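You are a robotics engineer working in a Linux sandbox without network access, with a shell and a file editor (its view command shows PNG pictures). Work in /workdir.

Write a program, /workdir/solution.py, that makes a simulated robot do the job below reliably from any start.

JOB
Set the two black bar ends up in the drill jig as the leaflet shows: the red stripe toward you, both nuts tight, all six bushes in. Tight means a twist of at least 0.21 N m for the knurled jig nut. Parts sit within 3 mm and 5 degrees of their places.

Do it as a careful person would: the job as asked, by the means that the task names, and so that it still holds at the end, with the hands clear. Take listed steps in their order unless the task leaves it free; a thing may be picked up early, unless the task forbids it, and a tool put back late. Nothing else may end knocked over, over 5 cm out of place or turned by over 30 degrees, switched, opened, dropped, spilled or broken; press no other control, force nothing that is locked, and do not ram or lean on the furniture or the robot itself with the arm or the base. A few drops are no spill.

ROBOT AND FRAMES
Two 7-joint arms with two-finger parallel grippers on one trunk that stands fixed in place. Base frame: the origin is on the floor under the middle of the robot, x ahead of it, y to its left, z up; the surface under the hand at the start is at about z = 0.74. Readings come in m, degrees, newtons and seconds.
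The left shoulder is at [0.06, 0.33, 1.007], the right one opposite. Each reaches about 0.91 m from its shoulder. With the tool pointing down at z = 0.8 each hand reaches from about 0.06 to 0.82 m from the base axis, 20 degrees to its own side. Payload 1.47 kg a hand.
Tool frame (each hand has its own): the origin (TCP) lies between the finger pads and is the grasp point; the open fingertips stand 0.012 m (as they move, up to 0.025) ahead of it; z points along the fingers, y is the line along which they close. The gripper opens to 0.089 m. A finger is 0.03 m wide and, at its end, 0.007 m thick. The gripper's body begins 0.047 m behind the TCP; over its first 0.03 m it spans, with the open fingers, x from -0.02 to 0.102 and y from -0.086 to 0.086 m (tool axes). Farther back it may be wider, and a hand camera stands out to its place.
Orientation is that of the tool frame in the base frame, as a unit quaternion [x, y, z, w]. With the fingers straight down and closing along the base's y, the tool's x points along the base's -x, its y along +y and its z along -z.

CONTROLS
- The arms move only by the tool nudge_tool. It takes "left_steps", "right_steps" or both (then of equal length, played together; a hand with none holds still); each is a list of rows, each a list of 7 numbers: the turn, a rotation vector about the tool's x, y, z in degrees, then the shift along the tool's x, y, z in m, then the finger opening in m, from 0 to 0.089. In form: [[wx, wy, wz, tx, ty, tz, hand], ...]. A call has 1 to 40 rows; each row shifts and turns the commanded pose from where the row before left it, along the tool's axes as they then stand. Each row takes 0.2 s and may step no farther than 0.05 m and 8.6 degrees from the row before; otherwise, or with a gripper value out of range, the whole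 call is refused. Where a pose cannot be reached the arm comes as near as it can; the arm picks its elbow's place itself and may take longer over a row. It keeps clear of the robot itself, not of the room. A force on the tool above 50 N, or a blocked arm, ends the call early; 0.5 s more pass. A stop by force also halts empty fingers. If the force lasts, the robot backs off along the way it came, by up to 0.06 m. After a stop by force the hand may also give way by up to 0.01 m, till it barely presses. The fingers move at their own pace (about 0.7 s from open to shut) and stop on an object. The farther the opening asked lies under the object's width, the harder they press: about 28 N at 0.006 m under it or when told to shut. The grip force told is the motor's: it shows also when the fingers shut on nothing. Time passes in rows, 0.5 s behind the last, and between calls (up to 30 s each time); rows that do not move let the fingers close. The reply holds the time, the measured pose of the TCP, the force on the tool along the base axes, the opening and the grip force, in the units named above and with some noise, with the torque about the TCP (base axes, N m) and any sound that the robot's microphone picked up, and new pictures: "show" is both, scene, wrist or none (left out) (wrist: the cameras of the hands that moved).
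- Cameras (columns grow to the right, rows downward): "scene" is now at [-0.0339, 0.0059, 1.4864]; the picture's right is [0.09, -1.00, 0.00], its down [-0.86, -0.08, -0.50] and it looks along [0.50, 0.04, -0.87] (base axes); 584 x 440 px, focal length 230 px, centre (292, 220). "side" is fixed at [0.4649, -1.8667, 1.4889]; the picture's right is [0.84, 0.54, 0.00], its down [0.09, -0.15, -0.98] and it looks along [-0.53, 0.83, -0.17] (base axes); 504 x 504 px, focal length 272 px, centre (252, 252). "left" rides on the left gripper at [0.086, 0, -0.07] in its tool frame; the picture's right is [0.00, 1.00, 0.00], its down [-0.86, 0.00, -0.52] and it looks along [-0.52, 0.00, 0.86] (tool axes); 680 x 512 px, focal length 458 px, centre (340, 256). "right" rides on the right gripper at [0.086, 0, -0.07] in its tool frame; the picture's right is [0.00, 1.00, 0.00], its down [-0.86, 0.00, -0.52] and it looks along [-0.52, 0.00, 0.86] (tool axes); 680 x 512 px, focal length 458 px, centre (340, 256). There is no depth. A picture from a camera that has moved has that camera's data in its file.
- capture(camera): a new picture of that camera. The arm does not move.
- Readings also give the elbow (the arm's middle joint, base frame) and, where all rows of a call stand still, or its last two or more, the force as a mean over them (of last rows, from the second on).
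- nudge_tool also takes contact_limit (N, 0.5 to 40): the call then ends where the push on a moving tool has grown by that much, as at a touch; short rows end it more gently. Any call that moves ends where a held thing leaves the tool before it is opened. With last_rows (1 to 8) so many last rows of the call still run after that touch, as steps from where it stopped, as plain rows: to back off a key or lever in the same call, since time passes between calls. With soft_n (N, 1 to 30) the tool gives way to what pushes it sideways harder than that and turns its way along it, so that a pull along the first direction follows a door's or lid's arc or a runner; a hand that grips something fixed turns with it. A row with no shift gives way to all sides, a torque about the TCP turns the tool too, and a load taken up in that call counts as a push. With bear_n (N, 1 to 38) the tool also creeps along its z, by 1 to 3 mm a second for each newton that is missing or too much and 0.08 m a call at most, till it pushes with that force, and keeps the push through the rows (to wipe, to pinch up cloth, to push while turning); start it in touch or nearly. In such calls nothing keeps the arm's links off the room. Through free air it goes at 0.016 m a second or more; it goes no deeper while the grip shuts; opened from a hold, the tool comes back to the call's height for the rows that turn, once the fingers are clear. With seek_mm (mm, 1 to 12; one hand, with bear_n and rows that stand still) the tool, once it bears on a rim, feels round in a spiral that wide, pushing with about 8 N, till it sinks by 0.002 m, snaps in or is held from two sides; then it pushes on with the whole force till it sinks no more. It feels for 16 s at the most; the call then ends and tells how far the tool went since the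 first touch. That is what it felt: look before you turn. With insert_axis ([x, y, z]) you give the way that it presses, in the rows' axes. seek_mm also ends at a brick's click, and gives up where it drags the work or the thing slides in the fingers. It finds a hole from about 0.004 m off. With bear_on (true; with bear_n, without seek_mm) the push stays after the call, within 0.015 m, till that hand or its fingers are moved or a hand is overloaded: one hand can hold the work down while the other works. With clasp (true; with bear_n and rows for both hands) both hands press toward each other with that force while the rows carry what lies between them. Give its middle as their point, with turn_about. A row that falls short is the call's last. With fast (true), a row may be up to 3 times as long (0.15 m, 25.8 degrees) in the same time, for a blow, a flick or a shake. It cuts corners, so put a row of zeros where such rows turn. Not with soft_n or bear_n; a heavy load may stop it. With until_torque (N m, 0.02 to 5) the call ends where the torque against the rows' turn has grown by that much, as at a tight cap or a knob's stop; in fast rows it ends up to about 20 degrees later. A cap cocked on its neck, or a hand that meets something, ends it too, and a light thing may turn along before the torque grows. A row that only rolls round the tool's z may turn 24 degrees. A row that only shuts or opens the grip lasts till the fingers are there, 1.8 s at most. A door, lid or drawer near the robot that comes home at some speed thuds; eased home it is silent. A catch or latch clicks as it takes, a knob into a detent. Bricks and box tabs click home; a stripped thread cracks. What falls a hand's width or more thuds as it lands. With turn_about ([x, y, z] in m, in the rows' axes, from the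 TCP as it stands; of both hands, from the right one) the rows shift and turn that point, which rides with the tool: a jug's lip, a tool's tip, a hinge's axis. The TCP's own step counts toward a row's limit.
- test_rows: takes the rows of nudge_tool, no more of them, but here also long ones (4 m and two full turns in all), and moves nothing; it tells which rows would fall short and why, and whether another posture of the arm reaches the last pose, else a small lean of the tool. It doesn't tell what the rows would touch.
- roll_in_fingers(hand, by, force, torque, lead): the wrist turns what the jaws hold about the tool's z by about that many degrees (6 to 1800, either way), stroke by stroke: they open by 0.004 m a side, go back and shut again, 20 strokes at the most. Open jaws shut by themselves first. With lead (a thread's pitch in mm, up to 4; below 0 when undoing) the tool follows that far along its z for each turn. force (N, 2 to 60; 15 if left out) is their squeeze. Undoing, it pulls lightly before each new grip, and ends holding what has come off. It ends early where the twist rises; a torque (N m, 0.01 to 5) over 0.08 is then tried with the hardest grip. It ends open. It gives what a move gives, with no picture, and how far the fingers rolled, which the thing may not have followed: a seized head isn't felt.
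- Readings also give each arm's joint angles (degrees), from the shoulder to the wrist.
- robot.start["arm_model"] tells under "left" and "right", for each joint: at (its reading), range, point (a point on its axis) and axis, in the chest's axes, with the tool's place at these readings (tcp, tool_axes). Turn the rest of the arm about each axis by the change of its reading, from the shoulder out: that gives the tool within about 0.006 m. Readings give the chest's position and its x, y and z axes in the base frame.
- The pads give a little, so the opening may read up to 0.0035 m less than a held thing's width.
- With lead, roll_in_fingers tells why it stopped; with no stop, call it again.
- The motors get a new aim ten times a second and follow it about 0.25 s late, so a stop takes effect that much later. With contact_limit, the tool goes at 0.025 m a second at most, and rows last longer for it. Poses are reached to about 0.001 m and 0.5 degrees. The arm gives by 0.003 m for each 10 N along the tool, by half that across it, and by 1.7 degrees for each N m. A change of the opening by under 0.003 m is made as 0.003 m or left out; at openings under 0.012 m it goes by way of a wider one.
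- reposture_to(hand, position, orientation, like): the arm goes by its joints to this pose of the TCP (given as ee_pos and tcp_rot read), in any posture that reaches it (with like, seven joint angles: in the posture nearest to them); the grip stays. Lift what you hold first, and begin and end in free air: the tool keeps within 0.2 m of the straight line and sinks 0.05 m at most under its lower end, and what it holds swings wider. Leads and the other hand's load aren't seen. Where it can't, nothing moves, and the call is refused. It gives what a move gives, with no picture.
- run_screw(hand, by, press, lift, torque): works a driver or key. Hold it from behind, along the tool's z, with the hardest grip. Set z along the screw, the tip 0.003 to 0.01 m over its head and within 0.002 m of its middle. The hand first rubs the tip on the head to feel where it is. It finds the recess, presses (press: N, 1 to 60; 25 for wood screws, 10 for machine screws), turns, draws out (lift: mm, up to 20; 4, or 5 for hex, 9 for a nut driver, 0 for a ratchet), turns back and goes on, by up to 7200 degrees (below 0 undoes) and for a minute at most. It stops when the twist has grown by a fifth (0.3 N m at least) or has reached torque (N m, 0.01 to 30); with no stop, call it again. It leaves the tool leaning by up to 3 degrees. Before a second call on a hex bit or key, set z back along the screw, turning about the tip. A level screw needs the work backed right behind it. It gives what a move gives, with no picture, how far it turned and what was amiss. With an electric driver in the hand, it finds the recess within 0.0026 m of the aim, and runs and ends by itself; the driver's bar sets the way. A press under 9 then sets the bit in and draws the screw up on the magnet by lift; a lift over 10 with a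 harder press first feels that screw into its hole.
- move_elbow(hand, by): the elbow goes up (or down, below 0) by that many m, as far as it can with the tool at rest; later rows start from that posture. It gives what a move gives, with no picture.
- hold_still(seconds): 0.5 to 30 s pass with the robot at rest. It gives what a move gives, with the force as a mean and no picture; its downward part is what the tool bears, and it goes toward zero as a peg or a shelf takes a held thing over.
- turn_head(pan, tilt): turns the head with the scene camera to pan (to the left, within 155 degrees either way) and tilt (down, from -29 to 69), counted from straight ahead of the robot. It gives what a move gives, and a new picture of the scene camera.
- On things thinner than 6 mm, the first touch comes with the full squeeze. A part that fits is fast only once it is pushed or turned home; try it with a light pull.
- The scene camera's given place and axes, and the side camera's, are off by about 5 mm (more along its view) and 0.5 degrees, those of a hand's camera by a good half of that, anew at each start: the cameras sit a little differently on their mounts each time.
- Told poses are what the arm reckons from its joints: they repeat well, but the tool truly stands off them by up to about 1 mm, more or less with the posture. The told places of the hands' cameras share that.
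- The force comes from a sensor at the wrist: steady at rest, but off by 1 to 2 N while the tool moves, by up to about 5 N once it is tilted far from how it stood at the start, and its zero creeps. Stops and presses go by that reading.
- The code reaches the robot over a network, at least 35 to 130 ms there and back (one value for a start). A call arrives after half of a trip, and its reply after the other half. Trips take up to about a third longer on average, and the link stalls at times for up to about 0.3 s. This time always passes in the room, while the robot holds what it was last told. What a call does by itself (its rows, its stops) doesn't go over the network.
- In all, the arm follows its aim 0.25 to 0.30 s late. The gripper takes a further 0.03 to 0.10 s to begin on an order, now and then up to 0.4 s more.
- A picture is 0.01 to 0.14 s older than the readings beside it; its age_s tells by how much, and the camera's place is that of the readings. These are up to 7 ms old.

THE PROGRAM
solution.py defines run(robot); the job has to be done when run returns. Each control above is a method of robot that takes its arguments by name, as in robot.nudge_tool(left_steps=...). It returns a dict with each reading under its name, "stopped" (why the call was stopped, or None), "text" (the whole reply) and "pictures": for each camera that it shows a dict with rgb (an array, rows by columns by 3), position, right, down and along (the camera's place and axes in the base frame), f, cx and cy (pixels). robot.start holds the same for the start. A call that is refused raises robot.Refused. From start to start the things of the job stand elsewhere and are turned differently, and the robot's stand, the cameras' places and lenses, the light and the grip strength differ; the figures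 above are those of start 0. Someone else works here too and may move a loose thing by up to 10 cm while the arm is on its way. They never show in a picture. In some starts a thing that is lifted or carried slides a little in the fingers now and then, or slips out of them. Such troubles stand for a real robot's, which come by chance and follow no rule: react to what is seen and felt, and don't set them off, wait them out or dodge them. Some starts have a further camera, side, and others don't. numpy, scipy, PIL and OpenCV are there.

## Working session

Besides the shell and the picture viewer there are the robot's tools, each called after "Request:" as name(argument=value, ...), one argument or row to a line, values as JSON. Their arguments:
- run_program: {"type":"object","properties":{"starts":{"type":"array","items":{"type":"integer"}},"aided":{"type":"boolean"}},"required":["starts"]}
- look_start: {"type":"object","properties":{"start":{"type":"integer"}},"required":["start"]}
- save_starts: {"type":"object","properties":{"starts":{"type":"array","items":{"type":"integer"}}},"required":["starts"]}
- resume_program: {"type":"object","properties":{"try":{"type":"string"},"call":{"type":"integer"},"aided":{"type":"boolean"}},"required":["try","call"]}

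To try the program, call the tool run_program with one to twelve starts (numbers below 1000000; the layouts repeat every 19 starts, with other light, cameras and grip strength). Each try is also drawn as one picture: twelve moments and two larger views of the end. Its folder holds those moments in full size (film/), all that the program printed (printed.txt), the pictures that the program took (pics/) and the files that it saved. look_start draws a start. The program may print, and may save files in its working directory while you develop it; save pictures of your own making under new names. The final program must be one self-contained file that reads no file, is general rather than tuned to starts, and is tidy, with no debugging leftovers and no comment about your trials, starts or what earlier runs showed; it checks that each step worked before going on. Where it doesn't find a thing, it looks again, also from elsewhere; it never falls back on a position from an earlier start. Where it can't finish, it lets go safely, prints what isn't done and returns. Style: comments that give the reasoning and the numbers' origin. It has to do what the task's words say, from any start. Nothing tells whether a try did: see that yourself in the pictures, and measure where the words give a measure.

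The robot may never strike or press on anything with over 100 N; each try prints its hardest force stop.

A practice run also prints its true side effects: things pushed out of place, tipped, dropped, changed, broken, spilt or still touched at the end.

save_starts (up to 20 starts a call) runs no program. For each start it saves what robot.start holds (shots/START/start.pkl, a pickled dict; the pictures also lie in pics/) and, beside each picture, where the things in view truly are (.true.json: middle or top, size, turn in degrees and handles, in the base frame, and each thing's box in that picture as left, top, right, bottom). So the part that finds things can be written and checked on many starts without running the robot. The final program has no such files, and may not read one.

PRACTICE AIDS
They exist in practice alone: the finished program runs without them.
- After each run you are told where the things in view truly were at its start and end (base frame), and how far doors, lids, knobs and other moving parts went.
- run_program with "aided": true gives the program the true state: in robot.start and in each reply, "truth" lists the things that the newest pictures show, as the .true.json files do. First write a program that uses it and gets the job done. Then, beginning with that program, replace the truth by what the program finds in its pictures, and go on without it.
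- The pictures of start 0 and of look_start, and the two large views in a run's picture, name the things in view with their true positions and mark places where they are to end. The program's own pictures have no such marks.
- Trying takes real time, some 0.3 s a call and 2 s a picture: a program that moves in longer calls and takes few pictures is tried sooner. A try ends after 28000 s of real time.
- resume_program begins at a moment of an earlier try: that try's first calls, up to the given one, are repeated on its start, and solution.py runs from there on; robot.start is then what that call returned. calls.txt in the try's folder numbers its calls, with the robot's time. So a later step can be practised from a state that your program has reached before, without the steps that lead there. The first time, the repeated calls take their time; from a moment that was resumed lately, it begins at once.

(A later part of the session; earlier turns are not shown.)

```bash
cd /workdir && cat src/p0_head.py src/p5_rig.py src/p1_arm.py
```

```text
"""Sets two black bar ends up in the drill jig, in the order of the leaflet.

Everything is found with the two hand cameras: colour gives a part's rough
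place, and its edges, fitted to a model of its shape, give the exact one.
Lengths are in metres and poses are 4 x 4 matrices in the base frame.  The
parts' and the gripper's sizes were measured in close pictures of them.
"""
from contextlib import suppress
from dataclasses import dataclass
from functools import cache, cached_property
from itertools import islice, product

import cv2
import numpy as np
from scipy.spatial import ConvexHull, cKDTree
from scipy.spatial.transform import Rotation

MM = 0.001
BENCH = 0.74                # height of the bench top
HANDS = ("left", "right")
UP = np.array([0.0, 0.0, 1.0])
RANDOM = np.random.default_rng(0)


class Trouble(Exception):
    """A step didn't work; the text says what was seen or felt."""


class Lost(Trouble):
    """A part has got away, and may lie anyhow."""


class OutOfReach(Trouble):
    """An arm can't get to a pose, and hasn't tried to."""


# --------------------------------------------------------------------- poses

def pose(x=0.0, y=0.0, z=0.0, yaw=0.0, pitch=0.0, roll=0.0):
    """A shift, and turns in degrees about z, then the new y, then the new x."""
    out = np.eye(4)
    out[:3, :3] = Rotation.from_euler("ZYX", [yaw, pitch, roll], degrees=True).as_matrix()
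    out[:3, 3] = x, y, z
    return out


def tool_pose(x, y, z, yaw=0.0, lean=0.0):
    """Fingers down, the camera facing along yaw; lean lowers the camera's look."""
    return pose(x, y, z, yaw, lean) @ np.diag([-1.0, 1.0, -1.0, 1.0])


def shifted(frame, shift):
    out = frame.copy()
    out[:3, 3] += shift
    return out


def at_height(frame, z):
    return shifted(frame, UP * (z - frame[2, 3]))


def apply(frame, points):
    return points @ frame[:3, :3].T + frame[:3, 3]


def inverse(frame):
    return np.linalg.inv(frame)


def yaw_of(frame):
    return np.degrees(np.arctan2(frame[1, 0], frame[0, 0]))


def upright(frame):
    return frame[2, 2] > 0.9


def lowest(shape, frame):
    return apply(frame, shape.corners)[:, 2].min()


def turn_between(first, second):
    """The turn from one pose to another, in degrees about the first one's axes."""
    return Rotation.from_matrix(first[:3, :3].T @ second[:3, :3]).as_rotvec(degrees=True)


def distance(first, second):
    return np.linalg.norm(first[:3, 3] - second[:3, 3])


def unit(vectors):
    return vectors / np.maximum(np.linalg.norm(vectors, axis=-1, keepdims=True), 1e-12)
# ---------------------------------------------------------------- the robot

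OPEN = 0.089
CARRY = 0.91        # the TCP's height on the way: the longest part then clears the studs by 20 mm
OVER_ALL = JIG_TOP + (STUD_TOP + 8) * MM    # nothing on the bench but the leaflets is as tall


class Room:
    """What the arms have to keep off: the wall on the left, and the leaflets."""

    def __init__(self, views):
        self.find_bench(views)
        self.leaflets = cKDTree(np.zeros((0, 3)))
        self.area = None

    def find_bench(self, views):
        """Gives the cells of the map where the bare bench shows.  The wall stands 15 mm beyond its left edge."""
        bench = largest(grow(grow(chart(views, "bench", BENCH), -2), 2), "bench")
        self.edge = np.percentile(np.where(bench, MAP[..., 1], -1).max(1)[bench.any(1)], 90)
        self.wall = self.edge + 15 * MM
        return bench

    def survey(self, views):
        """Finds the part of the bench where things may lie, and the leaflets behind it."""
        bench = self.find_bench(views)
        # Its front edge doesn't show all along: the parts block may hide it, and
        # for up to a third of its length the floor before it has the same colour.
        wooden = bench | grow(grow(chart(views, "beech", BLOCK_TOP), -2), 2)
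        front = np.percentile(np.where(wooden, MAP[..., 0], 9).min(0)[wooden.any(0)], 55)
        top = chart(views, "any", BENCH) & (MAP[..., 0] > front) & (MAP[..., 1] < self.edge - 0.005)
        # The leaflets are all that is over 60 mm wide behind the jig.
        jig = MAP[largest(chart(views, "green", JIG_TOP), "jig")].mean(0)
        covered = top & ~bench & (MAP[..., 0] > jig[0] + 0.085)
        wide = covered & grow(cv2.morphologyEx(covered.astype(np.uint8), cv2.MORPH_OPEN, np.ones((31, 31))), 6)
        self.area = grow(top & ~np.maximum.accumulate(wide), -7)
        # They are 265 mm tall and lean back by 20 degrees.
        columns = np.flatnonzero(wide.any(0))[::2]
        foot = MAP[wide.argmax(0)[columns], columns] + UP * BENCH
        slope = np.outer(np.arange(0, 0.27, 0.005), (np.tan(np.radians(20)), 0, 1))
        self.leaflets = cKDTree((foot[:, None] + slope).reshape(-1, 3))

    def blank_leaflets(self, views):
        """The parts that are drawn on the leaflets look much like real ones, so those pixels don't count."""
        for view in views:
            pixels = view.project(self.leaflets.data)[0]
            columns, rows = pixels[view.inside(pixels, 0)].astype(int).T
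            mask = np.zeros_like(view.clear)
            mask[rows, columns] = True
            view.clear &= ~grow(grow(mask, 12), -10)

    def gaps(self, centres, radii):
        """How far balls are from the wall and the leaflets."""
        near = self.leaflets.query(centres, distance_upper_bound=0.15)[0]
        return np.minimum(self.wall - centres[..., 1], near) - radii


class Hand:
    """One arm with its gripper and camera.  The two hands share the newest readings."""

    def __init__(self, robot, name, readings):
        self.robot, self.name, self.readings = robot, name, readings
        self.arm, self.camera = Arm(robot.start, name), Camera()
        self.side = 1 if name == "left" else -1
        self.opening = OPEN             # as last asked for
        self.aim = self.tool            # the pose last asked for; rows start from there
        self.part = self.grip = None    # what it holds, and how
        self.room = self.other = None
        self.at_work = True             # if not, plans count on the other arm's making way
        # Out of the other arm's way: the left hand goes up, since the wall is beside it.
        self.berth = tool_pose(0.42, 0.30, 1.5, 180, 50) if name == "left" else tool_pose(0.30, -0.42, 1.15, 60)
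        self.parked = self.arm.postures([self.berth])[0][:, 0]

    def read(self, what):
        return np.array(self.readings[f"{self.name}_{what}"])

    @property
    def tool(self):
        out = shifted(np.eye(4), self.read("ee_pos"))
        out[:3, :3] = Rotation.from_quat(self.read("tcp_rot")).as_matrix()
        return out

    frame = tool                        # as the base of what it holds

    @property
    def angles(self):
        return np.radians(self.read("joint angles"))

    def call(self, control, **arguments):
        reply = getattr(self.robot, control)(**arguments)
        self.readings.update(reply)
        if self.part and not self.grip.fits(self.read("width")):
            part = self.part
            self.let_go(None)
            self.aim = self.tool
            raise Lost(f"the {part} has left the fingers")
        return reply

    def let_go(self, base):
        """Notes that what it held now rests on base."""
        self.part.pass_to(base)
        self.part = self.grip = None

    def nudge(self, rows, **options):
        rows = [[float(value) for value in (*row, self.opening)] for row in rows]
        return self.call("nudge_tool", **{f"{self.name}_steps": rows}, **options)

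    def rows_to(self, goal, step):
        turn, shift = turn_between(self.aim, goal), goal[:3, 3] - self.aim[:3, 3]
        count = int(np.clip(np.ceil(max(np.linalg.norm(shift) / step, np.linalg.norm(turn) / 8)), 1, 40))
        turned = Rotation.from_rotvec(np.outer(np.arange(count) / count, turn), degrees=True)
        return [(*turn / count, *shift / count @ self.aim[:3, :3] @ axes) for axes in turned.as_matrix()]

    def move(self, goal, step=0.025):
        """Goes straight to a pose through free air, by so much a row."""
        rows, self.aim = self.rows_to(goal, step), goal
        stopped = self.nudge(rows)["stopped"]
        if stopped:
            self.aim = self.tool
            raise Trouble(f"the {self.name} hand was stopped: {stopped}")

    def feel(self, goal, step, force):
        """Goes straight toward a pose till it meets so many N; tells whether it did."""
        way = unit(goal[:3, 3] - self.aim[:3, 3])
        rows, self.aim = self.rows_to(goal, step), goal
        touched = self.nudge(rows, contact_limit=force)["stopped"] is not None
        if touched:                     # the aim stays on its line, as far along as the tool got
            self.aim = shifted(goal, way * (way @ (self.tool[:3, 3] - goal[:3, 3])))
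        return touched

    def wipe(self, shift, force):
        """Presses on what lies just below with so many N, and slides along."""
        self.nudge([*np.zeros((4, 6)), *self.rows_to(shifted(self.aim, shift), 3 * MM)], bear_n=force)
        self.aim = self.tool

    def settle(self, goal):
        """Goes to a pose, and takes out some of the up to 1 mm that the arm misses it by."""
        self.move(goal, 3 * MM)
        for _ in range(3):
            miss = (self.tool[:3, 3] - goal[:3, 3]) * (1, 1, 0)
            if np.linalg.norm(miss) < 0.45 * MM:
                return
            self.aim = shifted(self.aim, 0.6 * miss)
            self.move(goal)

    def set_fingers(self, opening):
        self.opening = float(np.clip(opening, 0, OPEN))
        self.nudge(np.zeros((2, 6)))
        return float(self.read("width"))

    def view(self, reply):
        return View(reply["pictures"][self.name], self.camera, self.tool, float(self.read("width")))

    def look(self):
        """Takes a picture once the arm has come to rest."""
        return self.view(self.nudge(np.zeros((1, 6)), show="wrist"))

    # Longer ways are gone by the joints, since only so the elbow's place can be chosen.

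    def balls(self, angles, opening=None):
        """The arm with the hand as it is and what it holds, or with the empty hand at some opening."""
        carried = hand_balls(opening or self.read("width"))
        if self.part and not opening:
            corners = apply(self.part.place, self.part.shape.corners)
            carried = np.vstack([carried, np.pad(corners, ((0, 0), (0, 1)))])
        return self.arm.balls(angles, carried)

    def gaps(self, angles, opening=None):
        """For each posture, how far the arm is from the room and the other arm, and its lowest point."""
        centres, radii = self.balls(angles, opening)
        others, their_radii = self.other.balls(self.other.angles[None] if self.at_work else self.other.parked)
        apart = np.linalg.norm(centres[:, :, None] - others[0], axis=3) - their_radii
        gaps = np.minimum(self.room.gaps(centres, radii), apart.min(2) - radii - 0.02)
        # Under a leaning hand the wrist (balls 8 to 11) may come low; the rest of the arm stays over everything.
        heights = centres[..., 2] - radii
        gaps[:, :12] = np.minimum(gaps[:, :12], heights[:, :12] - np.repeat([OVER_ALL, BENCH + 0.05], [8, 4]))
        return gaps, heights.min(1)

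    def rate(self, goals, opening):
        """The postures [goal, swivel] for the goals, and their costs (infinite: of no use)."""
        angles, good = self.arm.postures(goals)
        gaps = self.gaps(angles[good], opening)[0]
        limits = self.arm.limits
        spare = np.minimum(angles[good] - limits[:, 0], limits[:, 1] - angles[good]).min(1)
        # The elbow (the first eight balls) may end 25 mm from where it is meant to.
        cramped = np.exp(-gaps.min(1) / 0.015) + np.exp(-gaps[:, 1:8].min(1) / 0.04)
        costs = np.full(good.shape, np.inf)
        costs[good] = np.where(gaps.min(1) < 0, np.inf, 4 * cramped + 4 * np.exp(-spare / 0.2)
                               + 0.5 * np.abs(angles[good][:, 2]))
        return angles, costs

    def passable(self, stops):
        """Whether the way through some postures keeps 15 mm off everything, or as far as its ends do."""
        stops = [self.angles, *stops]
        gaps, heights = self.gaps(np.vstack([np.linspace(a, b, 25) for a, b in zip(stops, stops[1:])]))
        gaps = gaps.min(1)
        return gaps.min() > min(0.017, gaps[0], gaps[-1]) - 0.002 and heights.min() > min(OVER_ALL, heights[0] - MM)

    def travel(self, goal, *later):
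        """Goes to a pose, in a posture that also suits the poses that are to follow."""
        angles, costs = self.rate([goal, *later], self.read("width") + MM)
        costs = costs.max(0) + 0.2 * np.abs(angles[0] - self.angles)[:, :6].sum(1)
        for end in [angles[0, i] for i in np.argsort(costs)[:3] if np.isfinite(costs[i])]:
            for stops in self.routes(end):
                if self.passable(stops) and all(self._reposture(stop) for stop in stops):
                    return
        raise OutOfReach(f"the {self.name} arm finds no clear way to {goal[:3, 3].round(3)}")

    def routes(self, end):
        """Ways to a posture: straight, or over a high place where the wrist can roll freely; then with a lift too."""
        yield [end]
        hubs, costs = self.rate([tool_pose(0.38, self.side * 0.17, 1.05)], OPEN)
        first, last = self.angles[6], end[6]
        detours = [[np.append(hub[:6], roll) for roll in rolls] for hub in hubs[np.isfinite(costs)]
                   for rolls in ([(first + last) / 2], [first], [last], [first, last])]
        for up, down, stops in product(([], [self.arm.lifted(self.angles)]), ([], [self.arm.lifted(end)]),
                                       [*detours, []]):
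            yield [*up, *stops, *down, end]

    def _reposture(self, angles):
        goal = self.arm.forward(angles[None])[0][0]
        try:
            stopped = self.call("reposture_to", hand=self.name, position=goal[:3, 3].tolist(),
                                orientation=Rotation.from_matrix(goal[:3, :3]).as_quat().tolist(),
                                like=np.degrees(angles).tolist())["stopped"]
        except self.robot.Refused:
            return False
        finally:
            self.aim = goal if distance(goal, self.tool) < 2 * MM else self.tool
        if stopped:
            raise Trouble(f"the {self.name} arm was stopped on its way: {stopped}")
        return True

    def park(self):
        self.travel(self.berth)
        self.at_work, self.other.at_work = False, True
# ---------------------------------------------------------------------- arms

def tip_length(opening):
    """How far the fingertips stand ahead of the TCP: they swing on 55 mm links."""
    return np.sqrt(0.055 ** 2 - (opening / 2 - 0.009) ** 2) - 0.030


def hand_balls(opening):
    """Balls (x, y, z, radius in the tool frame) that enclose the hand."""
    half, tip = opening / 2, tip_length(opening)
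    balls = [(-0.042, 0, -0.100, 0.028), (0.088, 0, -0.075, 0.024)]     # back box, camera
    for side in (1, -1):
        balls += [(0, side * (half + 0.004), tip - 0.014, 0.017),       # finger
                  (0, side * (half + 0.026), tip - 0.068, 0.025),       # knuckle
                  (0, side * 0.022, -0.075, 0.036), (0, side * 0.012, -0.125, 0.043)]
    return np.array(balls)


class Arm:
    """One arm's kinematics, for many postures at a time (angles in radians)."""

    # The third joint's angle sets where the elbow is; these are the ones tried.
    SWIVELS = np.radians([0, 20, -20, 40, -40, 60, -60, 80, -80])

    def __init__(self, start, hand):
        model = start["arm_model"][hand]
        chest, origin = np.array(start["chest axes"]).T, np.array(start["chest position"])
        self.zero = np.radians(model["at"])
        self.limits = np.radians(model["range"])
        self.points = np.array(model["point"]) @ chest.T + origin
        self.axes = unit(np.array(model["axis"]) @ chest.T)
        self.shoulder = self.points[1]
        self.tool = np.eye(4)
        self.tool[:3, :3] = Rotation.from_matrix(chest @ np.array(model["tool_axes"]).T).as_matrix()
        self.tool[:3, 3] = chest @ model["tcp"] + origin

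    def forward(self, angles):
        """The tool's poses, and a point on and the direction of each joint's axis."""
        frames = np.tile(np.eye(4), (len(angles), 1, 1))
        points, axes = [], []
        for joint, (point, axis) in enumerate(zip(self.points, self.axes)):
            points.append(frames[:, :3, :3] @ point + frames[:, :3, 3])
            axes.append(frames[:, :3, :3] @ axis)
            cross = np.cross(np.eye(3), axis)
            by = (angles[:, joint] - self.zero[joint])[:, None, None]
            step = np.tile(np.eye(4), (len(angles), 1, 1))
            step[:, :3, :3] += np.sin(by) * cross + (1 - np.cos(by)) * (cross @ cross)
            step[:, :3, 3] = point - step[:, :3, :3] @ point
            frames = frames @ step
        return frames @ self.tool, np.stack(points, 1), np.stack(axes, 1)

    def postures(self, goals):
        """Angles [goal, swivel, joint] that reach the goals, and which of them do."""
        shape = (len(goals), len(self.SWIVELS))
        goals = np.repeat(np.array(goals), shape[1], axis=0)
        away = goals[:, :2, 3] - self.shoulder[:2]
        angles = np.tile(np.radians([0.0, 15, 0, 100, 0, 65, 0]), (len(goals), 1))
        angles[:, 2] = np.tile(self.SWIVELS, shape[0])
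        angles[:, 0] = self.axes[0, 2] * np.arctan2(away[:, 1], away[:, 0]) - angles[:, 2]
        for count in range(30):
            tools, points, axes = self.forward(angles)
            turn = Rotation.from_matrix(goals[:, :3, :3] @ tools[:, :3, :3].transpose(0, 2, 1))
            miss = np.hstack([goals[:, :3, 3] - tools[:, :3, 3], 0.3 * turn.as_rotvec()])
            if count == 0:              # the wrist alone takes up the yaw
                angles[:, 6] = (turn.as_rotvec() * axes[:, 6]).sum(1)
                continue
            moves = np.concatenate([np.cross(axes, tools[:, None, :3, 3] - points), 0.3 * axes], 2)
            moves[:, 2] = 0
            square = moves.transpose(0, 2, 1) @ moves + 1e-4 * np.eye(6)
            step = (moves @ np.linalg.solve(square, miss[..., None]))[..., 0]
            angles += step * np.minimum(1, 0.4 / (np.abs(step).max(1, keepdims=True) + 1e-12))
        angles = (angles + np.pi) % (2 * np.pi) - np.pi
        # Stay 3 degrees off the stops, so that fine moves remain possible, and
        # keep the elbow bent: near the stretched arm (under 30 degrees) it is clumsy.
        spare = np.minimum(angles - self.limits[:, 0], self.limits[:, 1] - angles).min(1)
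        good = (np.abs(miss).max(1) < 2e-4) & (spare > np.radians(3)) & (angles[:, 3] > np.radians(30))
        return angles.reshape(*shape, 7), good.reshape(shape)

    def lifted(self, posture):
        """A like posture with the tool 0.15 m higher, or the same one if there is none."""
        angles, good = self.postures([shifted(self.forward(posture[None])[0][0], UP * 0.15)])
        return min(angles[good], key=lambda other: np.abs(other - posture).sum(), default=posture)

    def balls(self, angles, carried):
        """Centres [posture, ball, 3] and radii of the arm and of balls on the tool."""
        tools, points, axes = self.forward(angles)
        shoulder, upper, elbow, wrist, flange = (points[:, i] for i in (1, 2, 3, 4, 6))
        along = axes[:, 4] * np.sign(((wrist - elbow) * axes[:, 4]).sum(1))[:, None]
        corner = wrist - 0.3425 * along             # where the forearm's axis begins
        head = flange - 0.097 * tools[:, :3, 2]     # the top of the last joint
        # The links bulge out sideways at the joints, each to one side of the arm.
        links = [(shoulder, 0.09), (0.7 * shoulder + 0.3 * upper + 0.06 * axes[:, 1], 0.065),
                 (0.3 * shoulder + 0.7 * upper, 0.06), (elbow - 0.03 * axes[:, 3], 0.06),
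                 (elbow + 0.07 * axes[:, 3], 0.06), (corner + 0.06 * axes[:, 3], 0.06),
                 (corner + 0.09 * along, 0.065), (corner + 0.18 * along, 0.055),
                 (wrist - 0.07 * along - 0.055 * axes[:, 5], 0.055),
                 (wrist - 0.06 * axes[:, 5], 0.055), (wrist + 0.012 * axes[:, 5], 0.052),
                 (head + 0.008 * axes[:, 5], 0.052), (flange - 0.03 * tools[:, :3, 2], 0.046)]
        on_tool = carried[:, :3] @ tools[:, :3, :3].transpose(0, 2, 1) + tools[:, None, :3, 3]
        centres = np.concatenate([np.stack([c for c, _ in links], 1), on_tool], 1)
        return centres, np.concatenate([[r for _, r in links], carried[:, 3]])
```

```bash
cd /workdir && cat src/p6_parts.py; for s in 58 62 69 49 53; do echo == $s; cat runs/024_start$s/printed.txt | cut -c1-200 | head -40; done
```

```text
# ----------------------------------------------------------------- the parts

@dataclass
class Grip:
    """A way to hold a part."""
    width: float            # between the pads
    tool: np.ndarray        # the tool, in the part's frame
    pinch: np.ndarray       # the middle of the contact, in the tool's frame
    cost: float

    @property
    def wide(self):
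        """The opening on the way there and back: 3.5 mm to spare on either side."""
        return self.width + 7 * MM

    @property
    def shut(self):
        """The opening that gives the full squeeze."""
        return self.width - 7 * MM

    def fits(self, opening):
        """Whether the part is between the pads, which give by up to 3.5 mm."""
        return -4.5 * MM < opening - self.width < 1.5 * MM

    def suits(self, frame):
        """Whether the hand is off the bench, leans under 70 degrees and closes within 52 of level."""
        tool = frame @ self.tool
        return tool[2, 2] < -0.34 and abs(tool[2, 1]) < 0.79 and lowest(hand_shape(self.wide), tool) > BENCH + 0.3 * MM

    def clears(self, shape):
        """Whether the hand touches the part with its pads alone."""
        return hand_shape(self.width + 2 * MM).gap(apply(inverse(self.tool), shape.skin)) > 0


def way_out(tool):
    """The steepest way that keeps a part in the middle between open fingers, as the shift for each m of rise."""
    up = UP - tool[:3, 1] * tool[2, 1]
    return up / up[2]


def stations(tool):
    """The poses on the way down to a grip: at the height for carrying, at 90 mm over it, and there."""
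    return [at_height(tool, CARRY), shifted(tool, way_out(tool) * 0.09), tool]


ASIDE = 5               # the cost of a grip that serves only to set a part down elsewhere
ROUND = 15              # a round part is tried from every 15 degrees


def pinch(width, z, yaw=0, x=0, y=0, pitch=0, roll=0, lean=0, off=0, depth=5, cost=0):
    """A grip on a point of a part, which lies depth behind the fingertips and off from their middle (mm).

    yaw, pitch and roll turn the line along which the fingers close; lean turns the hand about that line.
    """
    contact = pose(off * MM, 0, tip_length(width * MM) - depth * MM)
    line = pose(x * MM, y * MM, z * MM, yaw, pitch, roll)
    return Grip(width * MM, line @ tool_pose(0, 0, 0, lean=lean) @ inverse(contact), contact, cost)


def leant(width, z, offs=(2, 5, 8, 11), cost=ASIDE, **line):
    """Taken with the hand leant one way and set down with it leant the other, a part is turned over.

    The nearer to a corner of the pads it is held, the farther the hand can lean over the bench.
    """
    return [pinch(width, z, lean=lean, off=side * off, depth=4, cost=cost + off / 4, **line)
            for lean in range(5, 360, 10) for off in offs for side in (1, -1)]


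def end_to_end(length):
    """This takes a round part that has rolled up against something."""
    return [pinch(length, length / 2, roll=90, off=off, depth=3, cost=ASIDE + 2) for off in (0, 11, -11)]


def nips(part):
    """Grips that get no more than a corner of the pads round some of a part as it lies; the deepest first."""
    skin, grips = part.skin, []
    square = cv2.minAreaRect(skin[:, :2].astype(np.float32))[2]
    for yaw, lean in product(square + np.arange(0, 360, 15), (0, 10, -10, 20, -20, 40, -40, 60, -60)):
        # The pads are 30 mm wide, and their lower corner stays 1 mm over what the part lies on.
        height = skin[:, 2].min() + (1 + 15 * abs(np.sin(np.radians(lean)))) * MM
        ahead = pose(yaw=yaw)[:3, 0]
        along = skin @ ahead
        for out in np.array([9, 6, 3, 0, -4, -9]) * MM:
            for place in (along.min() - out, along.max() + out):
                tips = shifted(tool_pose(0, 0, height, yaw, lean), place * ahead)
                x, y, z = apply(inverse(tips), skin).T
                inset = np.minimum(15 * MM - np.abs(x), -z)
                if inset.max() < 3 * MM:
                    continue
                low, high = y[inset > -MM].min(), y[inset > -MM].max()
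                depth = min(inset[np.abs(y - side) < 0.5 * MM].max() for side in (low, high))
                width = np.ceil((high - low) / MM) * MM
                if depth > 2 * MM and 8 * MM < width < OPEN - 7 * MM:
                    tool = inverse(part.frame) @ tips @ pose(y=(low + high) / 2, z=-tip_length(width))
                    grips.append(Grip(width, tool, pose(), abs(lean) / 20 - min(depth / MM, 7)))
    return sorted(grips, key=lambda grip: grip.cost)


@dataclass(eq=False)
class Kind:
    name: str
    shape: Shape
    colour: str
    repeats: int                # it is the same after every so many degrees about its z
    grips: list
    depth: float                # mm from where it enters its seat to where it is let go,
    stop: float = 0.0           # and from there to where it is home
    rests: tuple = ((0, 0),)    # pitch and roll when it stands as it should, and when it has fallen over
    tumbles: list = ()          # the grips for when it has

    @cached_property
    def turns(self):
        return [pose(yaw=yaw) for yaw in range(0, 360, self.repeats)]

    @cached_property
    def fallen_grips(self):
        return [grip for grip in self.tumbles if grip.clears(self.shape)]

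    def stances(self, rest, z, step):
        """Its poses in one of its ways to rest at the height z, with the yaw in steps."""
        tilt = pose(pitch=rest[0], roll=rest[1])
        span = self.repeats if upright(tilt) else 360
        return [pose(z=z - lowest(self.shape, tilt), yaw=yaw) @ tilt for yaw in range(0, span, step)]


def bush(name, radius, bore, colour):
    """A bush looks round, but its pin goes into the plate only within 15 degrees of every quarter turn.

    The pads hold it 8 mm off their middle, which keeps them clear of its neighbour.
    """
    return Kind(name, bush_shape(radius, bore), colour, 90,
                [pinch(2 * radius, 18, yaw, off=-8) for yaw in range(0, 90, 15)], 11,
                rests=((0, 0), (90, 0), (180, 0)),
                tumbles=leant(2 * radius, 18) + leant(2 * radius - 4, 4, (8, 11)) + end_to_end(22))


# On its side a spigot rests on its collar and its post's end.
SPIGOT = Kind("spigot", spigot_shape(), "metal", ROUND, [pinch(22, 35)], 16,
              rests=((0, 0), (101.3, 0), (180, 0)), tumbles=leant(22, 40) + leant(30, 21, (2, 8)) + end_to_end(48))
# In its pocket a saddle can be held only by its ends: beside it stands a stud.
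SADDLE = Kind("saddle", saddle_shape(), "metal", 180, [pinch(30, 16, 90), pinch(44, 21, cost=ASIDE)], 8,
              rests=((0, 0), (90, 0), (0, 90), (180, 0)), tumbles=leant(44, 17) + leant(44, 11) + leant(30, 10, yaw=90))
# Held by the ring, a bar end is put on the spigot most exactly.  From its side it is rolled up by its bent end.
# From its back it can be rolled only by 40 degrees, from where it topples onto its side.
BAR = Kind("bar end", bar_shape(), "black", 360,
           [grip for yaw in (0, 180) for grip in (pinch(32.6, 11, yaw), pinch(22, 10, yaw, x=60, cost=ASIDE))], 22,
           rests=((1.3, 0), (3.6, 85.7), (3.6, -85.7), (-8, 140), (-10, 180)),
           tumbles=[pinch(22, 12.5, yaw, x=x, roll=roll, cost=ASIDE + abs(x - 60) / 20)
                    for x, yaw, roll in product((35, 60, 80), (0, 180), range(0, 360, 30))]
           + [pinch(22, 33, x=122, pitch=-40.5, roll=roll, lean=lean, off=off, cost=ASIDE)
              for roll, lean, off in product((90, -90), range(0, 360, 30), (8, -8))])
SLEEVE = Kind("sleeve", ring_shape(0, 35, 10, 5), "red", ROUND, [pinch(20, 27)], STUD_TOP,
              rests=((0, 0), (90, 0)), tumbles=leant(20, 25) + end_to_end(35))
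PLATE = Kind("bridge plate", plate_shape(), "metal", 360,
             [pinch(56, 8, yaw, y=y, cost=abs(y) / 10) for y in range(-30, 31, 10) for yaw in (90, -90)], STUD_TOP - 35)
# The fingertips have more friction than the bench, so from 8 N on the plate slides along under them.
PRESSES = [pinch(30, 12, yaw, depth=-0.5) for yaw in range(0, 360, 90)]
# A washer is so thin that the fingertips reach 4 mm past it where they can; it then slides down the last
# of its stud by itself.  Where it lies flat, they go down till they touch what it lies on.
FLUSH = pinch(23, 6.5, cost=4)
WASHER = Kind("washer", ring_shape(0, 5, 11.5, 5), "metal", ROUND, [pinch(23, 1), FLUSH], STUD_TOP - 54, stop=7,
              rests=((0, 0), (90, 0)), tumbles=leant(23, 2.5, cost=0))
# A nut slides down its stud to where the thread begins.
NUT = Kind("nut", nut_shape(), "black", ROUND, [pinch(29.5, 11)], STUD_TOP - 60, stop=8,
           rests=((0, 0), (49, 0), (90, 0), (180, 0)), tumbles=leant(29.5, 13) + leant(29.5, 10.5) + end_to_end(17))
BUSHES = SMALL, MIDDLE, LARGE = (bush("small bush", 6, 2.7, "metal"), bush("middle bush", 7, 3.7, "black"),
                                 bush("large bush", 8, 4.7, "brass"))

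# What stands in the parts block: how far from its middle, either way, and how high over its top (mm).
IN_BLOCK = {SPIGOT: (150, -15), WASHER: (205, 9), SMALL: (100, -10), MIDDLE: (60, -10), LARGE: (20, -10)}


@dataclass(eq=False)
class Step:
    """Putting a part in its seat (in the jig's frame, or for a bush in the plate's), or tightening it there."""
    kind: Kind
    seat: np.ndarray
    tighten: bool = False

    def __str__(self):
        side = {-1: "right ", 0: "", 1: "left "}[np.sign(self.seat[1, 3])]
        return f"{'tighten' if self.tighten else 'put in'} the {side}{self.kind.name}"


def pair(kind, x, y, z, yaw=0):
    return [Step(kind, pose(x * MM, side * y * MM, z * MM, yaw)) for side in (1, -1)]


# In the leaflet's order (mm).  The first nut is gone over again, in case the second one has eased it.
# The small bushes lie farthest from the stripe; all fit 45 degrees off the way they stand in the block.
NUTS = pair(NUT, POCKET_X, STUD_Y, 52)
STEPS = [*pair(SPIGOT, HOLE_X, LANE_Y, -16), *pair(SADDLE, POCKET_X, LANE_Y, -8), *pair(BAR, HOLE_X, LANE_Y, 10.3),
         *pair(SLEEVE, POCKET_X, STUD_Y, 0), Step(PLATE, pose(POCKET_X * MM, 0, 35 * MM)),
         *pair(WASHER, POCKET_X, STUD_Y, 47), *NUTS, *[Step(NUT, NUTS[i].seat, tighten=True) for i in (0, 1, 0)],
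         *pair(SMALL, 18, LANE_Y, 1, 45), *pair(MIDDLE, 0, LANE_Y, 1, 45), *pair(LARGE, -18, LANE_Y, 1, 45)]


class Part(Thing):
    def __init__(self, kind, frame, base=None, askew=0):
        super().__init__(kind.shape, frame, base)
        self.kind = kind
        self.askew = askew          # by how many degrees it may be tilted otherwise than is thought

    def __str__(self):
        return self.kind.name

    def fit(self, views, across, yaw, known, reach=6, starts=1):
        """Fits it where it rests, from so many mm and degrees off; gives the share of its edges met.

        A shiny side mirrors the wood, and a fit may catch on the top alone; so it can start from up to five places.
        """
        slack = (across, across, 0.5 + self.askew / 3, self.askew, self.askew, yaw)
        shifts = np.array([(0, 0, 0), (1, 0, 0), (-1, 0, 0), (0, 1, 0), (0, -1, 0)]) * 0.75 * across * MM
        frames = [shifted(self.frame, shift) for shift in shifts[:starts]]
        return refit(self, frames, views, slack, known, pivot=pose(*self.frame[:3, 3]), reach=reach)


def likeness(part, share, views, known):
    """The share of edges met times the agreement in colour.

    It is 0.4 to 1 for a true part, and 0.25 at most for what only resembles one.
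    """
    return share * agreement(part, part.kind.colour, views, known)


def matches(kind, views, known, grounds, rests):
    """What might be a kind of part among the things not known yet, each with its likeness; the best first.

    grounds are heights, each with an area of the map.
    """
    found = []
    for (z, area), rest in product(grounds, rests):
        for frame in search(kind.shape, kind.colour, kind.stances(rest, z, 4), views, known, area)[:4]:
            part = Part(kind, frame)
            if kind is PLATE:           # only the stripe tells its front from its back
                part.frame = max((frame, frame @ pose(yaw=180)),
                                 key=lambda turned: agreement(Thing(STRIPE, turned), "red", views, []))
            found.append((likeness(part, part.fit(views, 3, 4, known), views, known), part))
    return sorted(found, key=lambda match: -match[0])


def puzzle_out(kind, starts, views, known):
    """The likeness and the part in its best pose, if it may lean on things at any angle.

    It is fitted freely from each start, and then from ever smaller shifts and turns of the best poses so far.
    """
    middle, size = pose(*kind.shape.skin.mean(0)), np.ptp(kind.shape.corners, axis=0).max()

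    def match(frame):
        part = Part(kind, frame, askew=1)
        share = fit(part, views, (4, 4, 4, 12, 12, 12), known, pivot=frame @ middle, reach=12)
        return likeness(part, share, views, known), part

    found = [match(frame) for frame in starts]
    for spread in np.linspace(1, 0.2, 80):
        found.sort(key=lambda match: -match[0])
        jolt = twist(spread * RANDOM.normal(size=6) * np.repeat([5 * MM, 25 * MM / size], 3))
        found.append(match(found[RANDOM.integers(min(4, len(found)))][1].frame @ middle @ jolt @ inverse(middle)))
    score, part = max(found, key=lambda match: match[0])
    if kind in (SLEEVE, WASHER) and part.frame[2, 2] < 0:       # their ends are alike
        part.frame = part.frame @ pose(z=kind.shape.corners[:, 2].max(), pitch=180)
    if kind.repeats <= 90:      # how a round part is turned about its axis doesn't show, so its y is taken as level
        part.frame = part.frame @ pose(yaw=np.degrees(np.arctan2(part.frame[2, 1], part.frame[2, 0])))
    part.frame = shifted(part.frame, UP * max(BENCH - lowest(part.shape, part.frame), 0))
    return score, part


def colour_met(part, frames, views):
    """For each of some poses of a part, how much of its colour the pictures show at its top."""
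    core = part.shape.skin[part.shape.skin[:, 2] > part.shape.corners[:, 2].max() - 8 * MM] * (0.8, 0.8, 1)
    scores = np.zeros(len(frames))
    for view in views:
        pixels = view.project(np.array([apply(frame, core) for frame in frames]))[0].astype(np.float32)
        mask = view.mask(part.kind.colour).astype(np.float32)
        scores += cv2.remap(mask, pixels[..., 0], pixels[..., 1], cv2.INTER_LINEAR).mean(1)
    return scores


def strays(views, known, area):
    """Points in whatever else stands on the bench (nothing there is over 75 mm tall)."""
    plain = [view.mask("bench") & ~view.mask("beech") for view in views]
    other = [grow(grow(view.clear & ~bench & ~view.covered(known, 4), -3), 3) for view, bench in zip(views, plain)]
    points, standing = [], area
    for z in BENCH + np.arange(2, 76, 4) * MM:
        standing = standing & np.any([view.on_map(mask, z) > 0.5 for view, mask in zip(views, other)], axis=0)
        standing &= np.all([view.on_map(grow(grow(mask, -4), 4), z) < 0.5 for view, mask in zip(views, plain)], axis=0)
        points.append(MAP[standing] + UP * z)
    return np.vstack(points)
== 58
Trying to put in the right spigot: the spigot has left the fingers.
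Trying to put in the left saddle: the saddle has left the fingers.
Trying to put in the right saddle: test: set down.
Trying to put in the bridge plate: test: slid.
Trying to put in the bridge plate: the bridge plate was hemmed in, and has been dragged out.
Trying to put in the bridge plate: the bridge plate has left the fingers.
Trying to put in the left washer: test: set down.
Trying to put in the left washer: the washer was hemmed in, and has been dragged out.
Trying to put in the right washer: test: set down.
Trying to put in the right washer: the washer was hemmed in, and has been dragged out.
Trying to put in the left small bush: test: set down.
Trying to put in the left small bush: no hand can take the small bush.
Trying to put in the left small bush: the small bush isn't where it was.
Trying to put in the left small bush: no hand can take the small bush.
Trying to put in the left small bush: no hand can take the small bush.
Trying to put in the left small bush: no hand can take the small bush.
Trying to put in the left small bush: the small bush isn't where it was.
Trying to put in the right small bush: none is to be seen.
Trying to put in the right small bush: test: set down.
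Trying to put in the right large bush: test: set down.
== 62
Trying to put in the right saddle: the saddle isn't where it was.
Trying to put in the right nut: test: set down.
Trying to put in the right middle bush: test: set down.
Trying to put in the right middle bush: no hand can take the middle bush.
Trying to put in the right middle bush: the middle bush isn't where it was.
== 69
Trying to put in the right saddle: the fingers met something beside the saddle.
Trying to put in the right sleeve: test: set down.
Trying to put in the bridge plate: test: slid.
Trying to put in the bridge plate: the bridge plate was hemmed in, and has been dragged out.
Trying to put in the left nut: test: set down.
Trying to put in the left small bush: test: set down.
Trying to put in the right middle bush: the middle bush has left the fingers.
Trying to put in the right middle bush: no hand can take the middle bush.
Trying to put in the left large bush: test: set down.
Trying to put in the right large bush: test: set down.
Trying to put in the right large bush: the large bush has left the fingers.
== 49
Trying to put in the left saddle: test: set down.
Trying to put in the bridge plate: test: slid.
Trying to put in the right middle bush: test: set down.
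Trying to put in the left large bush: test: set down.
Trying to put in the left large bush: the large bush isn't where it was.
== 53
Trying to put in the left bar end: the bar end isn't where it was.
Trying to put in the left bar end: the bar end isn't where it was.
Trying to put in the left bar end: the bar end isn't where it was.
Trying to put in the left bar end: the bar end isn't where it was.
Trying to put in the bridge plate: test: slid.
Trying to put in the bridge plate: the bridge plate was hemmed in, and has been dragged out.
Trying to put in the left nut: the hand can't bring the nut there.
Trying to put in the left nut: the nut isn't where it was.
Trying to put in the right small bush: test: set down.
Trying to put in the right middle bush: test: set down.
Trying to put in the right middle bush: no hand can take the middle bush.
Trying to put in the right middle bush: no hand can take the middle bush.
Trying to put in the right middle bush: no hand can take the middle bush.
Trying to put in the right middle bush: no hand can take the middle bush.
Trying to put in the right middle bush: no hand can take the middle bush.
Trying to put in the right middle bush: no hand can take the middle bush.
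Trying to put in the right middle bush: no hand can take the middle bush.
Trying to put in the right middle bush: no hand can take the middle bush.
Trying to put in the right middle bush: no hand can take the middle bush.
Giving up, since there is no way to put in the right middle bush.  Not done: put in the right middle bush; put in the left large bush; put in the right large bush.
```

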